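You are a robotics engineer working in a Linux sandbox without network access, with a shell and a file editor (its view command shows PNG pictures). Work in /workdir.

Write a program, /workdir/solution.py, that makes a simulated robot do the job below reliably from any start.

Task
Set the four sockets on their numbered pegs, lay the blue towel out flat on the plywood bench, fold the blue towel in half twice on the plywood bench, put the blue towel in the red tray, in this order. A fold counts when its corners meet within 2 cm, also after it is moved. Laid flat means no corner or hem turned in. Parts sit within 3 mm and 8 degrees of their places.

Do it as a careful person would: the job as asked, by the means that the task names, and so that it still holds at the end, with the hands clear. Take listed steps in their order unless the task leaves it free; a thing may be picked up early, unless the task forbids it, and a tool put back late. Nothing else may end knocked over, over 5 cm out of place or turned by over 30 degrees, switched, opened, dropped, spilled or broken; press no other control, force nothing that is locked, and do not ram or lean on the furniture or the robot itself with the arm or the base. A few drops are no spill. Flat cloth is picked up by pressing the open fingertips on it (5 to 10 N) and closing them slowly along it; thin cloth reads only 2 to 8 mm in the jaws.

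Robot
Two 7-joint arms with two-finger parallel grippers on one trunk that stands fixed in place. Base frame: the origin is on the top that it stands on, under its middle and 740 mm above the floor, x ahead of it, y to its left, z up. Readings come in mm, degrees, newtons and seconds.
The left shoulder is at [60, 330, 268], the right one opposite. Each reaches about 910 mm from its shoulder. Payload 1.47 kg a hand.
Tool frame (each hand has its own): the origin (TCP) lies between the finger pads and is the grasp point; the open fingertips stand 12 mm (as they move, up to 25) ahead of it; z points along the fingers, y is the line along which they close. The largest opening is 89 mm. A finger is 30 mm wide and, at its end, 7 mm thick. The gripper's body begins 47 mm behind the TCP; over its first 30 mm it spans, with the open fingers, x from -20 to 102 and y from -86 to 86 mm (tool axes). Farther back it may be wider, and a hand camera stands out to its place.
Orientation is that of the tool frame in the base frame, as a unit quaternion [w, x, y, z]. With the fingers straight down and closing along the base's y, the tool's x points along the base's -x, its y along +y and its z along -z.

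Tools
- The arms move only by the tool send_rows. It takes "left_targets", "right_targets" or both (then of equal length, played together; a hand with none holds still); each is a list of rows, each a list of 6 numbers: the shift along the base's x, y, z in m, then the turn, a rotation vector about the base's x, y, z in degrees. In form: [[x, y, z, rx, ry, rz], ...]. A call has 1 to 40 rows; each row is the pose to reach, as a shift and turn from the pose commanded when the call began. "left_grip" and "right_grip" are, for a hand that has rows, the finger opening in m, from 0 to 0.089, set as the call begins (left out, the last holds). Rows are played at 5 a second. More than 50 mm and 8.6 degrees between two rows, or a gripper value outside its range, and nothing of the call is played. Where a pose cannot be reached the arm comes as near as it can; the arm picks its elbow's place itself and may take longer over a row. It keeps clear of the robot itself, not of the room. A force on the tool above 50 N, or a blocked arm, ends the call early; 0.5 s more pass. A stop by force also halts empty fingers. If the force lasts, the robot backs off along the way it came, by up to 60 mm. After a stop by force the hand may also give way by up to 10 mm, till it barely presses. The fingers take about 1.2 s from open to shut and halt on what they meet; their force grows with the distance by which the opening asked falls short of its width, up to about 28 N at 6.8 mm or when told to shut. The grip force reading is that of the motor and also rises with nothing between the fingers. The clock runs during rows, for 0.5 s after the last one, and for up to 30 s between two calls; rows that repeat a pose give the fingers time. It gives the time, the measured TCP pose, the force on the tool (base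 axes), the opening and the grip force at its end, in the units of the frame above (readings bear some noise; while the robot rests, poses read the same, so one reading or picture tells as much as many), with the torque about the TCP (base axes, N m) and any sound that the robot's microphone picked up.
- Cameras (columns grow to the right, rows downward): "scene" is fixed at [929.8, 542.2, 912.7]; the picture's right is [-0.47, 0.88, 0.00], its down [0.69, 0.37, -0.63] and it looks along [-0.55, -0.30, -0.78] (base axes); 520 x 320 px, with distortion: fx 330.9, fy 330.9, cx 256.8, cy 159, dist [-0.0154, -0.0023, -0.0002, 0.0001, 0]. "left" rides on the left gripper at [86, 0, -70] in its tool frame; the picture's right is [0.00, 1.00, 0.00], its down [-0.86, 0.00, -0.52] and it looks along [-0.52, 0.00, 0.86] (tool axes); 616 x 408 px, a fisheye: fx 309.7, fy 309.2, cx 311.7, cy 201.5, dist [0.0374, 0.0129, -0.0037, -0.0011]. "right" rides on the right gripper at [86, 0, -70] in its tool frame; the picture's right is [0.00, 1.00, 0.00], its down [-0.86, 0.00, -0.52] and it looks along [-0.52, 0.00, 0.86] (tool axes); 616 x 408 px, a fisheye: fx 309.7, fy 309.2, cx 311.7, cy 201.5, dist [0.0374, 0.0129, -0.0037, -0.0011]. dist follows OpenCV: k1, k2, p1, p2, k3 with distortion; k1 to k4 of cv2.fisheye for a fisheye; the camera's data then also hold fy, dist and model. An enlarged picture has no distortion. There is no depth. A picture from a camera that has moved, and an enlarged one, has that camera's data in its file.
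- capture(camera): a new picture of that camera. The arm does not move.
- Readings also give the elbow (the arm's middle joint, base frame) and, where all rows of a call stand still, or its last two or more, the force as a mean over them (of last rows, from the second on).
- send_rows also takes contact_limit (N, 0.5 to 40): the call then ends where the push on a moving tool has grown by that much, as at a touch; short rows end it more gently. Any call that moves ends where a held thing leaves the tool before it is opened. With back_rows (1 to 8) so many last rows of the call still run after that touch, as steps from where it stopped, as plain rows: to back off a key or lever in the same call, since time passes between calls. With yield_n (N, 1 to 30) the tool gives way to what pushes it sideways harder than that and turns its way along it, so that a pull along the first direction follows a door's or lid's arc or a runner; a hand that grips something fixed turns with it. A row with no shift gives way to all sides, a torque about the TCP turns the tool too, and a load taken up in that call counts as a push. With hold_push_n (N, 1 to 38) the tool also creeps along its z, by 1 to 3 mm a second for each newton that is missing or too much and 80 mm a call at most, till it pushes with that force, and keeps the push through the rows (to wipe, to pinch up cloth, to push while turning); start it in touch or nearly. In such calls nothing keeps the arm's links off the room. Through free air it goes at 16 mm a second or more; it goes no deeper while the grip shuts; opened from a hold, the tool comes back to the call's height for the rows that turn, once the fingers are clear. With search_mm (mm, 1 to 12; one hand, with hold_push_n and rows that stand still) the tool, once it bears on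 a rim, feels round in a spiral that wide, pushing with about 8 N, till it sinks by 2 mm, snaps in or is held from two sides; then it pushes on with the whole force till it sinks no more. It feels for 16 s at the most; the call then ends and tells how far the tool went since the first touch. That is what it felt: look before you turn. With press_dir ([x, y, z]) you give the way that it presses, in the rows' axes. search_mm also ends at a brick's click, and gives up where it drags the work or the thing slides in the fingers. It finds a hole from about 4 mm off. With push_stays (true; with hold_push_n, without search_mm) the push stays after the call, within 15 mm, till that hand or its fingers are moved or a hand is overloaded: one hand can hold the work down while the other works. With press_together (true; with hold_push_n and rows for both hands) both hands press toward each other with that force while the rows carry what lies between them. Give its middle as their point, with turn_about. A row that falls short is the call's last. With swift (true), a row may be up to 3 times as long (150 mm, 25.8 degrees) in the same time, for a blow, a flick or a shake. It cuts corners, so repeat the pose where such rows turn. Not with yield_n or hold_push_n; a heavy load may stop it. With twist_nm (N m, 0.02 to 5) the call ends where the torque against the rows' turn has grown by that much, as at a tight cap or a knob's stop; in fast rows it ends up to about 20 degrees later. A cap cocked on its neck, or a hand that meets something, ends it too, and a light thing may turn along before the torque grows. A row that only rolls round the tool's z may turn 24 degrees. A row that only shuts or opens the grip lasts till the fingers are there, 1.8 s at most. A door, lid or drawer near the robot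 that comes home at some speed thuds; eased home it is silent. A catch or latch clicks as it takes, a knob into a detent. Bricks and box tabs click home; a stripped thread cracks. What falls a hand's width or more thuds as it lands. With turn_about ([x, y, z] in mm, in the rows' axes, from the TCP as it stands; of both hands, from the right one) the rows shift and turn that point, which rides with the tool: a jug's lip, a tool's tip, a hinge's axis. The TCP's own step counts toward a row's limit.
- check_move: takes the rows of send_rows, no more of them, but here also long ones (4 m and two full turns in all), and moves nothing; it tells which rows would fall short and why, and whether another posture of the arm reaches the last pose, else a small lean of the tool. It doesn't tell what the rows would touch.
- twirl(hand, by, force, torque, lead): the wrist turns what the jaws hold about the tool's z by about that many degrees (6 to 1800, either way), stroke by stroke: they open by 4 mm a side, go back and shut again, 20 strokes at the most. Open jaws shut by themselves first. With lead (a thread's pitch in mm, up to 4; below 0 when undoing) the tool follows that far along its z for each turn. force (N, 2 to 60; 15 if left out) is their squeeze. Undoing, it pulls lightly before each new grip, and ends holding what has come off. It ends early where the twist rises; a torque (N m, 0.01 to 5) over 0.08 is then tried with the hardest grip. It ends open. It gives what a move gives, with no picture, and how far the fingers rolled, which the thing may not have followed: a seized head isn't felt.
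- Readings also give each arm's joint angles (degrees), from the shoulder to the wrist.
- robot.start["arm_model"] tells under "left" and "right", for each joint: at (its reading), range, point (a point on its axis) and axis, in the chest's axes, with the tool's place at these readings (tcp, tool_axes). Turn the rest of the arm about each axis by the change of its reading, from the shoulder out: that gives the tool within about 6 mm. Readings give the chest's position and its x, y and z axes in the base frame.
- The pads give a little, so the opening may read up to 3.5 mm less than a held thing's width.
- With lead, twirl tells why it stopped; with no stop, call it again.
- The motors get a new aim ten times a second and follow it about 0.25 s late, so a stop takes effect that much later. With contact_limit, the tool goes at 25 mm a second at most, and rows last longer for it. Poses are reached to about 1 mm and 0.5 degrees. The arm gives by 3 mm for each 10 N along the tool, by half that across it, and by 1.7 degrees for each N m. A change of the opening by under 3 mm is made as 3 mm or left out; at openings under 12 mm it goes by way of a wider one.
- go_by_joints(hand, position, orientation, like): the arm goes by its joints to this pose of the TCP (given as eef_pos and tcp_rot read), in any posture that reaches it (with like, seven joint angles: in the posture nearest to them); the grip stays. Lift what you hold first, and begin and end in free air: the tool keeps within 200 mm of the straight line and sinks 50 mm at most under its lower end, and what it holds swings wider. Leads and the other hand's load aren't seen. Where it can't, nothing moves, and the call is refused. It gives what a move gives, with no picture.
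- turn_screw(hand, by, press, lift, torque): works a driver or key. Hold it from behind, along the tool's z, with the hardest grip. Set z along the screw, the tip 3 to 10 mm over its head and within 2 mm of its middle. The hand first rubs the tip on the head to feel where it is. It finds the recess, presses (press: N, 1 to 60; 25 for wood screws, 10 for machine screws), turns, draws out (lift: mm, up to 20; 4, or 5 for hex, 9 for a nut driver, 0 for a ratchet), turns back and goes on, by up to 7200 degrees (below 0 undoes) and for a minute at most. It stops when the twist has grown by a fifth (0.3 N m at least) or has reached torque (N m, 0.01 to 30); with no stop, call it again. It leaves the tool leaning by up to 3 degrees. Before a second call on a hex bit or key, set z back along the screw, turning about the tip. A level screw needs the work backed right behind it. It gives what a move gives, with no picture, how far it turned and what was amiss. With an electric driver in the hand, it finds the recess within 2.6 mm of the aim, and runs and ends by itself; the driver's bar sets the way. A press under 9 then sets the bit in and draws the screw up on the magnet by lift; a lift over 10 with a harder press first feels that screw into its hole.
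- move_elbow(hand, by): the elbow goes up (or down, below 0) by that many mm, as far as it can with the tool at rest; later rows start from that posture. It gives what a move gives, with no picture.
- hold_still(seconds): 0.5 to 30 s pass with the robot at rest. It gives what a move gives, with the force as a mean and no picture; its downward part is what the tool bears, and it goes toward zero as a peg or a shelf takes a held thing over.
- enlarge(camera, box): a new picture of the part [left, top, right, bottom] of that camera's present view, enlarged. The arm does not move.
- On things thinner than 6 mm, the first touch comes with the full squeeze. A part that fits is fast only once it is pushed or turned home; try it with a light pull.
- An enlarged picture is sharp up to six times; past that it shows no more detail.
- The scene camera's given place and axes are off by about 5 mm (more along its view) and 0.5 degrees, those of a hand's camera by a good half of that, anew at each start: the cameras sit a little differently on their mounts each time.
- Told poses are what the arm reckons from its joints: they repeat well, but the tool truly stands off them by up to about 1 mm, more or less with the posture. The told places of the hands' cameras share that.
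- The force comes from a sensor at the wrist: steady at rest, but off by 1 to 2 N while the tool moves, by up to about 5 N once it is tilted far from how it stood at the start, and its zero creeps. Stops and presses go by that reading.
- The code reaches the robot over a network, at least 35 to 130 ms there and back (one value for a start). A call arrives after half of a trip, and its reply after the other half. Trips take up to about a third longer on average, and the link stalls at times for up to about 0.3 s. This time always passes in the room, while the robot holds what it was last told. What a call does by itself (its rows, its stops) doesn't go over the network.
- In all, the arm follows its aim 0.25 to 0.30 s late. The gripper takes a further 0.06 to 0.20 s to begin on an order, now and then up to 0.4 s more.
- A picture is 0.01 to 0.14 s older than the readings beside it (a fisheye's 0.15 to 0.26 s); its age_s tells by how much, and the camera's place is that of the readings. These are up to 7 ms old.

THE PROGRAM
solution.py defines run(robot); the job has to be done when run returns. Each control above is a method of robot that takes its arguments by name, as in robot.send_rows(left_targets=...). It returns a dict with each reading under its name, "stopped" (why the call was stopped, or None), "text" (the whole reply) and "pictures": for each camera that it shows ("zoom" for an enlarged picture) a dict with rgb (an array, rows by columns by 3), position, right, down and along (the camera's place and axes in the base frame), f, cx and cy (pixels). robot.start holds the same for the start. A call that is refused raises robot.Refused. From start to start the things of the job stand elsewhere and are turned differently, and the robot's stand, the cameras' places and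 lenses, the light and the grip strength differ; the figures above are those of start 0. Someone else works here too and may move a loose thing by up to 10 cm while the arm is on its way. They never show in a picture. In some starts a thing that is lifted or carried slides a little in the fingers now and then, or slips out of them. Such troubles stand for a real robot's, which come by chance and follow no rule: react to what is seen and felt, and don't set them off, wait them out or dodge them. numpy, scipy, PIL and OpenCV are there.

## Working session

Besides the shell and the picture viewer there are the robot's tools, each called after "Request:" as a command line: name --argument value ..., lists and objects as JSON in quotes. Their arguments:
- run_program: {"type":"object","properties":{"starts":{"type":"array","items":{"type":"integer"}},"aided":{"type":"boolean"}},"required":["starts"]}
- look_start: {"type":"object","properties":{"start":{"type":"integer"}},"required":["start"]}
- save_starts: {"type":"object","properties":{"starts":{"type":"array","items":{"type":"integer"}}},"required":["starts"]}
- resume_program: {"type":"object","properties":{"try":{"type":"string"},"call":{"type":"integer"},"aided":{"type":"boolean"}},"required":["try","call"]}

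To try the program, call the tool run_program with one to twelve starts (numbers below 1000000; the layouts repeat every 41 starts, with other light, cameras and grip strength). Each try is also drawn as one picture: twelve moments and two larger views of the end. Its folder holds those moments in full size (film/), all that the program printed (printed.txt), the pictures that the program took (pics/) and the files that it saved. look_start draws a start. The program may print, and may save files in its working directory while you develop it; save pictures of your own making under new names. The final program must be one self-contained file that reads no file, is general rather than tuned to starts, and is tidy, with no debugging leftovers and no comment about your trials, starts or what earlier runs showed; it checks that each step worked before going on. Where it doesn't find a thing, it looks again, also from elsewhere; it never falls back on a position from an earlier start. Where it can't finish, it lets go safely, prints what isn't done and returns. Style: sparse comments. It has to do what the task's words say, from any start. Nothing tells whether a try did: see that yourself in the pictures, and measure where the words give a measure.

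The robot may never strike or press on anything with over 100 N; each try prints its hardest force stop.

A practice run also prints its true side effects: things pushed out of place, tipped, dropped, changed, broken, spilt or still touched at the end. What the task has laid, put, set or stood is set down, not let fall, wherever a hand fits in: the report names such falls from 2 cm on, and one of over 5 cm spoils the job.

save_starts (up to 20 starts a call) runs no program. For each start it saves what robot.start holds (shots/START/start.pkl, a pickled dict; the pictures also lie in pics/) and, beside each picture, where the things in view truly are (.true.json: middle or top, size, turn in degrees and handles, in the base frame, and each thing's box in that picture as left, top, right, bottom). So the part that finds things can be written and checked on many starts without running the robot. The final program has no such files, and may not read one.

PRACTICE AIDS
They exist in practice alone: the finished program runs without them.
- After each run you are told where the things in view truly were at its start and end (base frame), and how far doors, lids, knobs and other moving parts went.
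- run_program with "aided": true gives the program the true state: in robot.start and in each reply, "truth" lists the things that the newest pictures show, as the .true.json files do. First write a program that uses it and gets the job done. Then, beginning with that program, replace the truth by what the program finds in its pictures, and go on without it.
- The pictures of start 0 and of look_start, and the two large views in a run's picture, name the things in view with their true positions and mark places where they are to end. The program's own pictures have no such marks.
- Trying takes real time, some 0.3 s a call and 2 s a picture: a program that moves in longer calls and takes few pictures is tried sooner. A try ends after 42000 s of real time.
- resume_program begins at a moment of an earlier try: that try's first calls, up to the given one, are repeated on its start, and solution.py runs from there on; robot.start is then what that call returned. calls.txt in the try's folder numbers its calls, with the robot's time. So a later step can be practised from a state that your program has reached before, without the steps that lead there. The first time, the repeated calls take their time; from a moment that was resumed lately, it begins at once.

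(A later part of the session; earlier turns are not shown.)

```bash
cd /workdir && ls -la && wc -l src/*.py && cat t.sh mk.sh && cat src/base.py src/arms.py
```

```text
total 272
drwxr-xr-x  12 agent agent   4096 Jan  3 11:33 .
drwxr-xr-x  22 root  root    4096 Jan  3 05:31 ..
drwxr-xr-x   2 agent agent   4096 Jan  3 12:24 __pycache__
-rwxr-xr-x   1 agent agent    129 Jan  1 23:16 b.sh
-rw-r--r--   1 agent agent    445 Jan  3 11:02 cn.py
-rw-r--r--   1 agent agent    383 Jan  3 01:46 ed.py
drwxr-xr-x   2 agent agent   4096 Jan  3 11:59 exp
-rwxr-xr-x   1 agent agent    133 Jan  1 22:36 last.sh
-rwxr-xr-x   1 agent agent    409 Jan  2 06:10 lg.sh
-rw-r--r--   1 agent agent   1141 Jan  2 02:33 lib.py
-rw-r--r--   1 agent agent      0 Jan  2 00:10 log.txt
-rw-r--r--   1 agent agent   1430 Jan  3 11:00 looks.py
-rwxr-xr-x   1 agent agent    205 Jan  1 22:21 mk.sh
drwxr-xr-x   3 agent agent   4096 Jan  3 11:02 old
drwxr-xr-x   2 agent agent   4096 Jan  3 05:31 pics
drwxr-xr-x 221 agent agent  12288 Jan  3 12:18 runs
drwxr-xr-x  47 agent agent   4096 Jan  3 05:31 shots
-rwxr-xr-x   1 agent agent    480 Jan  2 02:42 show.sh
drwxr-xr-x   2 agent agent   4096 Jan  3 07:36 sim
-rw-r--r--   1 agent agent 128910 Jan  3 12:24 solution.py
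drwxr-xr-x   2 agent agent   4096 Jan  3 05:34 src
drwxr-xr-x   3 agent agent   4096 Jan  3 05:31 start0
-rw-r--r--   1 agent agent   1296 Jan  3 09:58 sum.py
-rwxr-xr-x   1 agent agent    206 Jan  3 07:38 t.sh
-rw-r--r--   1 agent agent   1427 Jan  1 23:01 t_col.py
-rw-r--r--   1 agent agent   2644 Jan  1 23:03 t_fing.py
-rw-r--r--   1 agent agent    847 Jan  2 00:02 t_fk.py
-rw-r--r--   1 agent agent    810 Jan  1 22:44 t_geo.py
-rw-r--r--   1 agent agent    812 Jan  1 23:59 t_lay.py
-rw-r--r--   1 agent agent   3694 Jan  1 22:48 t_rail.py
-rw-r--r--   1 agent agent   2222 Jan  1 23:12 t_sock.py
-rw-r--r--   1 agent agent    730 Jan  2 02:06 t_x.py
drwxr-xr-x   2 agent agent   4096 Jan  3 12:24 tmp
-rw-r--r--   1 agent agent   1038 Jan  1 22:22 tools.py
-rwxr-xr-x   1 agent agent    213 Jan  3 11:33 v.sh
-rwxr-xr-x   1 agent agent    211 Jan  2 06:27 z.sh
   257 src/arms.py
   171 src/base.py
    90 src/bench.py
   244 src/cloth.py
    89 src/dbg.py
    63 src/dbg2.py
    38 src/edges.py
    84 src/eyes.py
   298 src/folder.py
   395 src/sockets.py
   262 src/things.py
   545 src/towel.py
  2536 total
#!/bin/bash
cd /workdir; ./b.sh src/cloth.py src/towel.py src/folder.py src/dbg.py src/dbg2.py "$@"
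cd /workdir/tmp && python3 -c "import sys; sys.path.insert(0, '/workdir'); import solution" && echo built
#!/bin/bash
# usage: mk.sh file...  (concatenate into solution.py)
cd /workdir
: > solution.py
for f in "$@"; do cat $f >> solution.py; printf '\n\n' >> solution.py; done
python3 -m py_compile solution.py
import contextlib
import copy
import itertools
import math

import cv2
import numpy as np
from scipy import ndimage, optimize, spatial
from scipy.spatial.transform import Rotation

HANDS = ("left", "right")
OPEN = 89.0
UPPER_ARM, FOREARM = 298.0, 351.0
UP = np.array([0.0, 0.0, 1.0])


class Trouble(Exception):
    pass


def other(hand):
    return "right" if hand == "left" else "left"


def wrap(angle, period=360.0):
    return (angle + period / 2) % period - period / 2


def unit(v):
    v = np.asarray(v, float)
    return v / max(np.linalg.norm(v), 1e-9)


def heading(v):
    return math.degrees(math.atan2(v[1], v[0]))


def toward(angle):
    return np.array([math.cos(math.radians(angle)), math.sin(math.radians(angle))])


def at(xy, z):
    return np.array([xy[0], xy[1], z], float)


def dist(a, b):
    return float(np.linalg.norm(np.asarray(a, float) - np.asarray(b, float)))


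def across(v):
    return np.array([-v[1], v[0]])


def cheapest(options, most=None):
    """Those whose cost, which comes first in each, is finite, in its order."""
    return sorted((option for option in options if option[0] < math.inf), key=lambda option: option[0])[:most]


def pose(xy, z, yaw, lean=(0.0, 0.0)):
    """Position, heading of the camera side, and the level direction (degrees long) in which the fingers swing."""
    return np.array([xy[0], xy[1], z, yaw, lean[0], lean[1]], float)


def swing(lean):
    return Rotation.from_rotvec([lean[1], -lean[0], 0.0], degrees=True)


def tool_rot(p):
    return swing(p[4:]) * Rotation.from_euler("ZX", [p[3], 180.0], degrees=True)


def pose_of(pos, rot, near_yaw):
    fingers = rot.apply(UP)
    lean = unit(fingers[:2]) * math.degrees(math.acos(np.clip(-fingers[2], -1, 1)))
    yaw = heading((swing(lean).inv() * rot).apply([1, 0, 0]))
    return pose(pos, pos[2], near_yaw + wrap(yaw - near_yaw), lean)


def pitched(xy, z, yaw, pitch):
    return pose(xy, z, yaw, pitch * toward(yaw))


def raised(p, by):
    return p + [0, 0, by, 0, 0, 0]


class Picture:
    def __init__(self, data):
        self.data = data
        self.rgb = np.ascontiguousarray(data["rgb"]).astype(np.uint8)
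        self.pos = np.array(data["position"], float)
        self.axes = np.array([data["right"], data["down"], data["along"]], float)
        self.f = np.array([data["f"], data.get("fy", data["f"])], float)
        self.c = np.array([data["cx"], data["cy"]], float)
        self.model = data.get("model")
        self.k = np.array(data.get("dist", np.zeros(5)), float)
        self.h, self.w = self.rgb.shape[:2]

    def project(self, points):
        q = (np.asarray(points, float) - self.pos) @ self.axes.T
        k = self.k
        if self.model == "fisheye":
            r = np.maximum(np.hypot(q[..., 0], q[..., 1]), 1e-9)
            t = np.arctan2(r, q[..., 2])
            t2 = t * t
            bent = t * (1 + t2 * (k[0] + t2 * (k[1] + t2 * (k[2] + t2 * k[3]))))
            uv = q[..., :2] * (np.where(t < 1.4, bent, 9.0) / r)[..., None]
        else:
            uv = q[..., :2] / np.maximum(q[..., 2:], 1e-3)
            r2 = np.minimum((uv ** 2).sum(-1, keepdims=True), 2.0)
            uv = uv * (1 + r2 * (k[0] + r2 * k[1]))
        return uv * self.f + self.c

    def rays(self, pixels):
        uv = (np.asarray(pixels, float) - self.c) / self.f
        bent = np.maximum(np.linalg.norm(uv, axis=-1, keepdims=True), 1e-9)
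        k, t = self.k, bent
        for _ in range(8):
            t2 = t * t
            if self.model == "fisheye":
                t = bent / (1 + t2 * (k[0] + t2 * (k[1] + t2 * (k[2] + t2 * k[3]))))
            else:
                t = bent / (1 + t2 * (k[0] + t2 * k[1]))
        if self.model != "fisheye":
            t = np.arctan(t)
        return np.concatenate([uv / bent * np.sin(t), np.cos(t)], -1) @ self.axes

    def on_plane(self, pixels, z):
        d = self.rays(pixels)
        return self.pos + d * ((z - self.pos[2]) / np.minimum(d[..., 2:], -1e-3))

    def shows(self, points, margin=0):
        uv = self.project(points)
        return ((uv >= margin) & (uv <= np.array([self.w, self.h]) - 1 - margin)).all(-1)

    def sample(self, points, image):
        uv = self.project(points).astype(np.float32)
        return cv2.remap(image, uv[..., 0], uv[..., 1], cv2.INTER_LINEAR)

    def placed(self, pos, axes):
        twin = copy.copy(self)
        twin.pos, twin.axes = pos, axes
        return twin

    def nudged(self, error):
        """Corrected by a shift along the camera's own axes and a roll."""
        turn = Rotation.from_rotvec(error[3] * self.axes[2], degrees=True)
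        return self.placed(self.pos + error[:3] @ self.axes, turn.apply(self.axes))


class Grid:
    """A raster on the bench: columns along x, rows along y."""

    def __init__(self, centre, half, step):
        self.step = step
        self.shape = tuple(int(2 * h / step) + 1 for h in np.broadcast_to(half, 2)[::-1])
        self.origin = np.asarray(centre[:2], float) - (np.array(self.shape[::-1]) - 1) * step / 2

    def points(self, z=0.0):
        v, u = np.indices(self.shape)
        return np.dstack([self.origin[0] + u * self.step, self.origin[1] + v * self.step, np.full(self.shape, z)])

    def xy(self, cells):
        return self.origin + np.asarray(cells, float) * self.step

    def cells(self, xy):
        return (np.asarray(xy, float)[..., :2] - self.origin) / self.step

    def lookup(self, raster, xy):
        cells = np.clip(np.rint(self.cells(xy)).astype(int), 0, np.array(self.shape[::-1]) - 1)
        return raster[cells[..., 1], cells[..., 0]]
def fingertip(opening):
    return 25 - 13 * (opening / OPEN) ** 2.6


def hand_points(opening):
    """The hand's outside, in tool axes."""
    steps = ((0, 0), (7, 0), (7, 9), (13, 19), (13, 32), (23, 42), (38, 58))
    fingers = [(x, side * (opening / 2 + out), fingertip(opening) - back)
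               for x in np.linspace(-15, 15, 5) for out, back in steps for side in (1, -1)]
    blocks = (((-20, 20), (-45, -15, 15, 45), (-47,)), ((-38, 38), (-45, -15, 15, 45), (-70, -100, -150, -210)),
              ((-72,), (-25, 0, 25), (-85, -105, -125)), ((55, 75, 102), (-18, 0, 18), (-52, -85)))
    return np.array(fingers + [p for block in blocks for p in itertools.product(*block)], float)


def hand_gap(a, b):
    if dist(a[:3], b[:3]) > 480:
        return math.inf
    return spatial.distance.cdist(*(p[:3] + tool_rot(p).apply(hand_points(40)) for p in (a, b))).min()


def turn_rate(a, b):
    """By how much the tool would turn from a to b at its highest rate on the way."""
    rots = [tool_rot(p) for p in np.linspace(a, b, 13)]
    return 12 * math.degrees(max((r * s.inv()).magnitude() for r, s in zip(rots, rots[1:])))


class Arms:
    """Both arms in absolute terms. Yaw is not wrapped, so that it follows the last joint."""

    def __init__(self, robot):
        self.robot = robot
        self.now = {}
        self.aim = {}
        self.moving = False
        self.note(robot.start)
        model = robot.start["arm_model"]
        self.shoulder = {h: np.array(model[h]["point"][0]) + robot.start["chest position"] for h in HANDS}
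        for hand in HANDS:
            sign = -np.sign(model[hand]["axis"][0][2])
            self.aim[hand] = pose(self.pos(hand), 0, self.azimuth(hand, self.pos(hand)) + sign * self.joints(hand)[6])
            self.settle(hand)

    def note(self, reply):
        self.now.update({k: v for k, v in reply.items() if k != "pictures"})
        return reply

    def pos(self, hand):
        return np.array(self.now[hand + "_eef_pos"], float)

    def rot(self, hand):
        w, x, y, z = self.now[hand + "_tcp_rot"]
        return Rotation.from_quat([x, y, z, w])

    def force(self, hand):
        return np.array(self.now[hand + "_wrist_force"], float)

    def width(self, hand):
        return float(self.now[hand + "_grip_width"])

    def joints(self, hand):
        return np.array(self.now[hand + "_joint angles"], float)

    def outward(self, hand, xy):
        return unit(np.asarray(xy[:2]) - self.shoulder[hand][:2])

    def azimuth(self, hand, xy):
        return heading(self.outward(hand, xy))

    def radius(self, hand, xy):
        return dist(xy[:2], self.shoulder[hand][:2])

    def wrist(self, hand, p):
        """Where the wrist comes to stand, from the shoulder."""
        return p[:3] + swing(p[4:]).apply(at(-76 * self.outward(hand, p), 247)) - self.shoulder[hand]

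    def stretch(self, hand, p):
        wrist = self.wrist(hand, p)
        if wrist[2] < 0 and math.hypot(*wrist[:2]) < 300:
            wrist[2] = 0
        return float(np.linalg.norm(wrist))

    def twist(self, hand, p):
        """About how far the last joint stands from its middle, with the elbow up."""
        wrist, plain = self.wrist(hand, p), p[3] - self.azimuth(hand, p)
        span = np.linalg.norm(wrist)
        dip = math.acos(min(1, (span ** 2 + FOREARM ** 2 - UPPER_ARM ** 2) / (2 * FOREARM * span))) - math.asin(wrist[2] / span)
        forearm = at(math.cos(dip) * unit(wrist[:2]), -math.sin(dip))
        return abs(plain + wrap(heading(tool_rot(p).apply(forearm, inverse=True)) - plain))

    def strain(self, hand, p):
        """How awkward a pose is for the arm."""
        twist, stretch = self.twist(hand, p), self.stretch(hand, p)
        apart = min(self.radius(other(hand), p[:3] + swing(p[4:]).apply(UP * back)) for back in (80, 247))
        if twist > 155 or not 130 < stretch < 665 or apart < 228 or abs(heading(self.wrist(hand, p))) > 135:
            return math.inf
        return ((twist / 100) ** 2 + (max(0, 190 - stretch) / 25) ** 2 + (max(0, stretch - 570) / 40) ** 2
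                + (max(0, 280 - apart) / 30) ** 2 + math.hypot(*p[4:]) / 30)

    def reaching(self, hand, xy, z, yaw=None):
        """Fingers as nearly down as the arm's length allows."""
        yaw = self.aim[hand][3] if yaw is None else yaw
        out = self.outward(hand, xy)
        sense = 1 if self.stretch(hand, pose(xy, z, yaw)) > 400 else -1
        for lean in range(0, 64, 3):
            p = pose(xy, z, yaw, sense * lean * out)
            if 190 < self.stretch(hand, p) < 620:
                break
        return p

    def settle(self, hand):
        """Take the measured pose as the commanded one."""
        self.aim[hand] = pose_of(self.pos(hand), self.rot(hand), self.aim[hand][3])

    def easy_yaw(self, hand, xy, yaw, period=360.0):
        """The equivalent of yaw that keeps the last joint nearest its middle."""
        middle = self.azimuth(hand, xy)
        return middle + wrap(yaw - middle, period)

    def here(self, hand, xy=None, z=None, yaw=None, lean=None):
        now = self.aim[hand]
        return pose(now if xy is None else xy, now[2] if z is None else z,
                    now[3] if yaw is None else yaw, now[4:] if lean is None else lean)

    def rows(self, hand, poses):
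        start = self.aim[hand]
        back = tool_rot(start).inv()
        return [[float(v) for v in np.r_[(p[:3] - start[:3]) / 1000, (tool_rot(p) * back).as_rotvec(degrees=True)]]
                for p in poses]

    def send(self, tracks, grips=None, **options):
        """One call; tracks maps a hand to its poses, row by row. Tells whether it was cut short."""
        for hand, poses in tracks.items():
            options[hand + "_targets"] = self.rows(hand, poses)
        for hand, opening in (grips or {}).items():
            options[hand + "_grip"] = float(np.clip(opening, 0, OPEN)) / 1000
        reply = self.note(self.robot.send_rows(**options))
        self.moving = True
        halt = reply["stopped"] or next((key for key in reply if "out of reach" in key), None)
        for hand, poses in tracks.items():
            self.aim[hand] = np.array(poses[-1], float)
            if halt or "hold_push_n" in options:
                self.settle(hand)
        return halt

    def tracks(self, ways, speed):
        """Rows through the way points of each hand, leg by leg in step."""
        here = {h: self.aim[h] for h in ways}
        tracks = {h: [] for h in ways}
        for leg in range(len(next(iter(ways.values())))):
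            count = 0
            for h in ways:
                step = ways[h][leg] - here[h]
                sinking = step[2] < 0 and ways[h][leg][2] < 130
                count = max(count, math.ceil(np.linalg.norm(step[:3]) / min(speed / 5, 48) - 0.01),
                            math.ceil(-step[2] / 18 - 0.01) * sinking,
                            math.ceil(turn_rate(here[h], ways[h][leg]) / 8.3 - 0.01))
            for h in ways:
                tracks[h] += list(np.linspace(here[h], ways[h][leg], count + 1)[1:])
                here[h] = ways[h][leg]
        return {h: t or [ways[h][-1]] for h, t in tracks.items()}

    def way(self, hand, goal, z, start=None):
        """Up to height z, round the arm's own foot, and down."""
        start = self.aim[hand] if start is None else start
        a, b = raised(start, max(0, z - start[2])), raised(goal, max(0, z - goal[2]))
        points, first, last = [a], self.azimuth(hand, a), self.azimuth(hand, b)
        nearest = min(self.radius(hand, p) for p in np.linspace(a, b, 11))
        if nearest < 220 and abs(last - first) > 30:
            for share in np.linspace(0, 1, 2 + int(abs(last - first) / 30))[1:-1]:
                radius = max(230, (1 - share) * self.radius(hand, a) + share * self.radius(hand, b))
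                xy = self.shoulder[hand][:2] + radius * toward(first + share * (last - first))
                points.append(np.r_[xy, (a + share * (b - a))[2:]])
        return points + [b, goal]

    def withdraw(self, hand, z):
        """Up to height z; where that is barred, back along the fingers or away from the robot."""
        for _ in range(4):
            p = self.aim[hand]
            if p[2] > z - 3 or not self.attempt({hand: [self.here(hand, z=z)]}):
                return
            p = self.aim[hand]
            for way in (swing(p[4:]).apply(UP), at(unit(p[:2]), 1), at(self.outward(hand, p), 1),
                        at(self.outward(other(hand), p), 0.3)):
                steps = [p + np.r_[d * way, 0, 0, 0] for d in (10, 20, 30)]
                if self.possible({hand: steps}) and not self.attempt({hand: steps[-1:]}):
                    break

    def astray(self, hand):
        """Whether the upper arm has rolled so far that rows may soon lead nowhere."""
        return abs(self.joints(hand)[2]) > 65

    def unwind(self, hand, goal, like):
        self.withdraw(hand, 220)
        x, y, z, w = tool_rot(goal).as_quat()
        try:
            self.note(self.robot.go_by_joints(hand=hand, position=goal[:3].tolist(), orientation=[w, x, y, z], like=like))
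        except self.robot.Refused:
            return
        self.aim[hand], self.moving = goal, True
        self.settle(hand)

    def clashes(self, tracks):
        """Whether these rows bring one hand against the other."""
        least = min(12, hand_gap(*self.aim.values()) - 2)
        return any(hand_gap(*row) < least for row in zip(*(tracks.get(h, itertools.repeat(self.aim[h])) for h in HANDS)))

    def possible(self, ways):
        if self.clashes(self.tracks(ways, 240)):
            return False
        here = {h: self.aim[h] for h in ways}
        tracks = {h: [] for h in ways}
        for leg in zip(*ways.values()):
            if all(np.allclose(p, here[h]) for h, p in zip(ways, leg)):
                continue
            count = 1 + int(max(np.abs(p - here[h])[3:].sum() for h, p in zip(ways, leg)) / 60)
            for h, p in zip(ways, leg):
                tracks[h] += list(np.linspace(here[h], p, count + 1)[1:])
                here[h] = p
        if not any(tracks.values()):
            return True
        picks = np.unique(np.linspace(0, max(map(len, tracks.values())) - 1, 40).round().astype(int))
        try:
            reply = self.robot.check_move(**{h + "_targets": self.rows(h, np.array(t)[picks]) for h, t in tracks.items()})
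        except self.robot.Refused:
            return False
        return not any("fall short" in key for key in reply)

    def attempt(self, ways, speed=240.0, grips=None, **options):
        tracks = self.tracks(ways, speed)
        if self.clashes(tracks):
            return "the hands would touch"
        while True:
            total = len(next(iter(tracks.values())))
            count = 1
            while count < min(40, total) and all(
                    np.abs(t[count][3:] - self.aim[h][3:]).sum() < 170 for h, t in tracks.items()):
                count += 1
            halt = self.send({h: t[:count] for h, t in tracks.items()}, grips, **options)
            if halt or count == total:
                return halt
            tracks, grips = {h: t[count:] for h, t in tracks.items()}, None

    def follow(self, ways, **options):
        halt = self.attempt(ways, **options)
        if halt:
            raise Trouble("a move was cut short: " + halt)

    def move(self, hand, *way, grip=None, **options):
        self.follow({hand: list(way)}, grips=None if grip is None else {hand: grip}, **options)

    def grip(self, hands, opening, rows=1, **options):
        hands = [hands] if isinstance(hands, str) else hands
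        self.send({h: [self.aim[h]] * rows for h in hands}, {h: opening for h in hands}, **options)

    def wait(self, seconds):
        self.note(self.robot.hold_still(seconds=seconds))
        self.moving = False
```

```bash
cd /workdir && cat src/folder.py
```

```text
SHARE = 0.38


class TowelFolder:
    def __init__(self, worker):
        self.worker, self.arms, self.eyes, self.bench = worker, worker.arms, worker.eyes, worker.bench
        self.hands = ClothHands(worker)
        self.loose = None
        self.spreads = self.strokes = 0

    def do_all(self):
        self.begin()
        hand, mishaps = None, 0
        for _ in range(30):
            try:
                if hand:
                    self.gather(hand)
                if self.advance(self.look()):
                    return
                hand, mishaps = None, 0
            except Trouble:
                hand, mishaps = self.hands.keep_one(), mishaps + 1
                if not hand or mishaps % 3 == 0:
                    hand = self.hands.let_go()
                if mishaps > 8:
                    break
        raise Trouble("the towel is not " + ("laid out and folded" if self.loose is None else "in the tray"))

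    def advance(self, sheet):
        """Checks how the towel lies and takes the next step; a spoilt fold is undone. Tells whether all is done."""
        if sheet.misfit(LONG / 2, SHORT / 2) > 18:
            self.loose = None
        if self.loose is not None:
            if self.tray.gap(sheet.line).max() < 0:
                return True
            self.stow(sheet)
        elif sheet.faults().max() < 1:
            self.fold(sheet)
        elif self.strokes < 3 and sheet.faults().max() < 3:
            self.strokes += 1
            self.hands.flatten(Spot.on_corner(sheet, sheet.tip_near(sheet.corners()[sheet.faults().argmax()], 30), 41, SCOOP))
        elif self.spreads < 4 and self.long_hems(sheet):
            self.spread(sheet)
        else:
            self.gather(*self.hands.take(self.first_holds(sheet)))
        return False

    def begin(self):
        bench, pictures = self.bench, self.worker.survey(VIEWS)
        bench.draw(pictures)
        if not bench.tray.any():
            raise Trouble("the tray was not found")
        self.tray = Tray(pictures, bench.grid.xy(np.argwhere(bench.tray).mean(0)[::-1]))
        self.hands.map_room(self.tray)
        cells = np.argwhere(bench.cloth)[:, ::-1]
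        self.near = bench.grid.xy(cells.mean(0)) if len(cells) else self.hands.centre
        self.axis = toward(90)
        self.plan_folds()

    def overhead(self, xy, z):
        arms, free, options = self.arms, [hand for hand in HANDS if hand not in self.hands.holding], []
        for hand, yaw, pitch in itertools.product(free, range(-180, 180, 15), (16, 30, 44)):
            back = 63 + (pitch - 16) * (z + 70) / 55
            p = pitched(xy - back * toward(yaw), z, arms.easy_yaw(hand, xy, yaw), pitch)
            cost = arms.strain(hand, p) + 6 * (toward(yaw) @ self.axis) ** 2 + dist(arms.aim[hand][:2], xy) / 400
            if cost < math.inf:
                options.append((cost + (pitch - 16) / 3, hand, p))
        for afresh in (False, True):
            for _, hand, p in sorted(options, key=lambda o: o[0])[:10]:
                if other(hand) in free:
                    self.worker.park(other(hand))
                if afresh or arms.astray(hand):
                    self.worker.park(hand)
                way = [arms.here(hand, z=max(arms.aim[hand][2], TRAVEL)), p]
                if arms.possible({hand: way}):
                    arms.move(hand, *way, grip=OPEN)
                    return self.eyes.look(hand)
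        raise Trouble("there is no view of the towel")

    def look(self):
        pictures, xy = [], self.near
        for _ in range(4):
            pictures.append(self.overhead(xy, 400 - 70 * len(self.creases)))
            sheet = Sheet(self.bench, pictures, self.near)
            self.near, self.axis = sheet.middle, sheet.axis
            if not len(sheet.hidden):
                break
            xy = (sheet.middle + sheet.hidden[len(sheet.hidden) // 2]) / 2
        return sheet

    def lay(self, shape, drag, sides, onward, last=7):
        place = self.hands.lay(self.hands.lay_places(shape, drag, sides, onward, last))
        self.near, self.axis = place.end - np.mean([t for _, t in shape]) * place.n, toward(place.angle)
        return place.n

    def first_holds(self, sheet):
        """Well inside the outline, since a pinch at a tucked edge would crease it for good."""
        hands, middle = self.hands, sheet.line.mean(0)
        radius = np.clip(250 * (sheet.area / LONG / SHORT - 0.3), 0, 130)
        places = [(max(0, 45 - sheet.depth(xy)) / 2 + abs(dist(xy, middle) - radius) / 10
                   + min(hands.awkward(hand, xy) for hand in HANDS) / 4 + hands.cramped(xy, 60), xy)
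                  for xy in Grid(middle, 160, 16).points()[..., :2].reshape(-1, 2) if sheet.depth(xy) > 12]
        for (cost, xy), turn in itertools.product(sorted(places, key=lambda p: p[0])[:12], (0, 45, -45, 90)):
            yield from hands.singles(HANDS, Spot.anywhere(xy, heading(sheet.axis) + turn), cost + abs(turn) / 90)

    def hold_diagonal(self, hand):
        """From one hold to two opposite corners. Names the hand that has held longer."""
        hands = self.hands
        for _ in range(4):
            hands.catch(hand)
            hands.level(hand)
            if hands.holding[hand].corner and hands.tauten(520) > 480:
                return hand
            hands.release([hand])
            hand = other(hand)
        raise Trouble("no two corners were found")

    def gather(self, hand):
        """Lays the towel down doubled along a diagonal, and opens it by the long hem of the upper half."""
        hands = self.hands
        self.loose, self.spreads = None, 0

        def onward(place):
            return hands.awkward(other(hand), place(-110 * self.worker.side(hand), 110))

        for attempt in range(6):
            hand = self.hold_diagonal(hand)
            # From the same hold the towel falls as before, so then the other hand's half is the upper one.
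            hand = other(hand) if attempt % 2 else hand
            half = hands.line()[2] / 2 + 25
            hem = self.take_peak(other(hand), self.lay([(half, -15), (120, 220), (-120, 220), (-half, -15)], 50, (1, -1), onward))
            if hem:
                return self.lay_open(hem, True)
        raise Trouble("no corner lies open")

    def take_peak(self, hand, n):
        """This hand lets go and takes the far end of the other's long hem, if that lies open."""
        hands, middle = self.hands, self.hands.line()[0]
        kept = tips_of(self.arms.aim[other(hand)])[:2]
        hands.release([hand])
        guess = middle + 110 * unit(middle - kept) - 150 * n
        picture = self.overhead(guess + 30 * n, 260)
        sheet = Sheet(self.bench, [picture], guess, half=300, step=1.0)
        hems = [hem for hem in sheet.hems(10, 48) if 320 < dist(hem.tip.xy, kept) < 470
                and (middle - hem.tip.xy) @ n > 70 and hem.tip.inward @ n > 0.4]
        hem = max(hems, key=lambda hem: hem.along @ unit(kept - middle), default=None)
        if hem is None or sheet.covered(hem, picture):
            return None
        hands.take(hands.singles([hand], Spot.on_corner(sheet, hem.tip)))
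        return hem

    def long_hems(self, sheet):
        """Cost, hem and two holds for each long hem with a sound corner. A hold keeps well off a doubled corner."""
        hems, options = sheet.hems(13, 56), []
        for hem in hems if sheet.area > 0.5 * LONG * SHORT else ():
            twin = next((h for h in hems if h.along @ hem.along < -0.95 and dist(h.tip.xy, hem.place(LONG - 5, 0)) < 30), None)
            if twin:
                cost = (hem.tip.flaw + twin.tip.flaw + abs(dist(hem.tip.xy, twin.tip.xy) - LONG)) / 3
                options.append((cost, hem, Spot.on_corner(sheet, hem.tip), Spot.on_corner(sheet, twin.tip)))
            elif hem.tip.flaw < 10 and 330 < hem.free < 475:
                far = Spot.on_hem(sheet, hem, min(LONG - 100, hem.free - 50))
                options.append((hem.tip.flaw / 3 + 15 + (LONG - hem.free) / 40, hem, Spot.on_corner(sheet, hem.tip), far))
        return options

    def spread(self, sheet):
        """Lays the towel out from near the two ends of a long hem."""
        hands, ways = self.hands, self.long_hems(sheet)
        self.spreads += 1
        grips = hands.take((cost + more / 2, grips) for cost, _, a, b in ways for spots in ((a, b), (b, a))
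                           for more, grips in hands.pairings(*spots))
        hem, far = next((hem, far) for _, hem, _, far in ways if any(far is spot for _, spot in grips.values()))
        self.lay_open(hem, far.corner)

    def lay_open(self, hem, neatly):
        """The held hem leads, so that it is not turned over."""
        hands = self.hands
        side = -np.sign(across(toward(hands.line()[1])) @ hem.inside)
        hands.hoist(310, 440)

        def onward(place):
            return hands.awkward_pair(place(0, -25), place(0, 250)) + hands.awkward_pair(place(190, 235), place(-190, 235)) / 4

        n = self.lay([(225, -35), (225, 262), (-225, 262), (-225, -35)], 70, [side], onward, 26 if neatly else 7)
        hands.unpinch(n) if neatly else hands.release(HANDS)
        self.strokes = 0

    def side_spot(self, sheet, ends, inward, inset, closing, opening=PINCH, share=0.5):
        """Inside the side between these corners."""
        xy = sheet.nearest(ends[0] + share * (ends[1] - ends[0])) + inset * inward
        return Spot(xy, heading(inward) + closing, heading(inward), lambda seen: xy + sheet.slide(seen, xy, *ends), opening)

    def overhangs(self):
        """Cost and landing for the places along the bench's free sides where both folds can be made."""
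        arms, hands, corners = self.arms, self.hands, self.bench.corners
        for a, b in zip(corners, np.roll(corners, -1, 0)):
            inward = unit(2 * corners.mean(0) - a - b)
            for edge, skew in itertools.product(np.linspace(a, b, int(dist(a, b) / 25)), (15, -15, 22, -22, 33, -33, 45, -45)):
                place = Overhang(edge + 10 * inward, inward, skew)
                hand, hems = other(place.keeper), np.linspace(place.near, place.far, 7)
                cost = hands.hemmed_in(np.linspace(hems - 90 * place.n, hems + LONG / 2 * place.n, 7), 45).max() + abs(skew) / 10
                if cost < 16 and arms.radius(hand, place.near) < 720 and arms.radius(place.keeper, place.near) < 800:
                    for h, xy in zip((place.keeper, place.keeper, hand), place.holds + place.holds[1:]):
                        cost += hands.toil(h, on_tips(xy, 8, arms.azimuth(h, xy)))
                    if cost < math.inf:
                        yield cost + min((more + hands.worst(hand, [under[1], over[2], over[-1]])
                                          for more, _, under, over in place.taking(arms)), default=math.inf), place

    def find_edge(self, place):
        """How much farther in the bench's edge lies than was thought."""
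        picture = self.overhead(place.edge + 70 * place.inward, 300)
        line = at(place.edge, 0) + np.outer(np.arange(-120, 121, 4), at(across(place.inward), 0))
        points = line + np.arange(-30, 31)[:, None, None] * at(place.inward, 0)
        wood = picture.sample(points, woody(picture).astype(np.float32)).mean(1)
        return (ndimage.gaussian_filter1d(wood, 2, order=1).argmax() - 30) * place.inward

    def plan_folds(self):
        places = cheapest(self.overhangs(), 20)
        if not places:
            raise Trouble("there is no room to fold the towel")
        shift, side = self.find_edge(places[0][1]), places[0][1].inward
        self.fold_places = [(cost, Overhang(p.edge + shift, side, p.skew)) for cost, p in places if p.inward is side]

    def twist(self, place, turns):
        """The cost to the last joints of folding there, if the hands are turned so against the line between them."""
        keeper, yaws = place.keeper, {hand: place.angle + turns[hand] for hand in HANDS}
        return sum((abs(yaw - self.arms.azimuth(hand, xy)) / 100) ** 6 for hand, yaw, xy in (
            (keeper, yaws[keeper], place.holds[0]), (keeper, yaws[keeper] - 180 * place.sense, place.holds[1]),
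            (other(keeper), yaws[other(keeper)], place.holds[1])))

    def fold(self, sheet):
        """Lifts the towel by the line across its middle, lays the two halves down together and folds that across."""
        hands, options = self.hands, []
        for sides in itertools.permutations(sheet.corners().reshape(2, 2, 2)):
            leftward = unit((sides[0] - sides[1]).mean(0))
            spots = [self.side_spot(sheet, ends, inward, 19, 90) for ends, inward in zip(sides, (-leftward, leftward))]
            for cost, grips in cheapest(hands.pairings(*spots), 40):
                turns = {hand: p[3] - 90 - wrap(heading(leftward) - 90) for hand, (p, _) in grips.items()}
                options.append((cost + min(more + self.twist(place, turns) for more, place in self.fold_places), grips))
        hands.take(options)
        hands.hoist(LONG / 2 + 23, SHORT - 20)
        place = hands.lay((cost + self.twist(place, hands.turns()), place) for cost, place in self.fold_places)
        place.holds = [tips_of(self.arms.aim[hand])[:2] for hand in (place.keeper, other(place.keeper))]
        self.near, self.axis = (place.end + place.far) / 2, place.out
        hands.release([other(place.keeper)])
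        self.find_pairs(place)
        hands.turn_over(place)
        self.axis, self.loose = place.n, unit(place.far - place.end)

    def find_pairs(self, place):
        """Where the doubled towel's corners really are; the jutting ones droop."""
        picture = self.overhead(place.near - 80 * place.out + 30 * place.n, 260)
        near, far = (max(Sheet(self.bench, [picture], self.near, z, 330, 1.0).line, key=lambda xy: xy @ (way - place.n))
                     for z, way in ((-20, place.out), (2, -place.out)))
        if dist(near, place.near) > 25 or dist(far, place.far) > 25:
            raise Trouble("the first fold does not lie true")
        place.near, place.far = near - 6 * place.inward, far - 2 * place.n

    def find_tray(self):
        tray = Tray([self.overhead(self.tray.middle, 380)], self.tray.middle)
        if tray.sure and max(dist(tray.middle, self.tray.middle), 2 * abs(wrap(tray.yaw - self.tray.yaw, 180))) > 10:
            self.tray = tray
            self.hands.map_room(tray)

    def tray_hand(self):
        return min(HANDS, key=lambda hand: self.hands.awkward(hand, self.tray.middle))

    def stow(self, sheet):
        """Takes the packet by the end with the four corners, so that they stay together, and draws it down into the tray."""
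        self.find_tray()
        arms, hands, hand = self.arms, self.hands, self.tray_hand()
        corners = sheet.corners()
        k = np.argmax(corners @ self.loose)
        ends = corners[[k, 3 - k]]
        inward = unit(corners.mean(0) - ends.mean(0))
        sense = np.sign((ends[0] - ends[1]) @ across(-inward))
        spot, hang = self.side_spot(sheet, ends, inward, BITE - SCOOP / 2, 0, SCOOP, SHARE), LONG / 2 - BITE + 8

        def ways(p):
            """Cost, direction and way points of laying it along the tray, the held end leading."""
            for n in (toward(self.tray.yaw), -toward(self.tray.yaw)):
                yaw = arms.easy_yaw(hand, self.tray.middle, p[3] + heading(n) - heading(-inward))
                end = self.tray.middle + 70 * n + (0.5 - SHARE) * SHORT / 2 * sense * across(n)
                down = [hands.aloft(hand, end - back * n, z + 6, yaw) for back, z in hands.descent(hang, 40, 4)]
                yield hands.worst(hand, down), n, down

        hands.take((cost + min(way[0] for way in ways(p)), {hand: (p, spot)}) for cost, p in hands.pinches(hand, spot))
        p = arms.aim[hand]
        for _, n, down in cheapest(ways(p)):
            over = [raised(shifted(p, 30 * inward), 100), raised(shifted(p, 120 * inward), hang + 65), raised(down[0], 40)]
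            if arms.possible({hand: over + down}):
                arms.move(hand, *over, speed=130)
                arms.wait(1)
                hands.check_hold()
                arms.move(hand, *down, speed=100)
                self.near, self.axis, self.loose = self.tray.middle, n, n + sense * across(n)
                hands.pat_down(hand, [10 * n + (SHARE * SHORT / 2 - 22) * sense * across(n)])
                return
        raise Trouble("the tray is out of reach")
```

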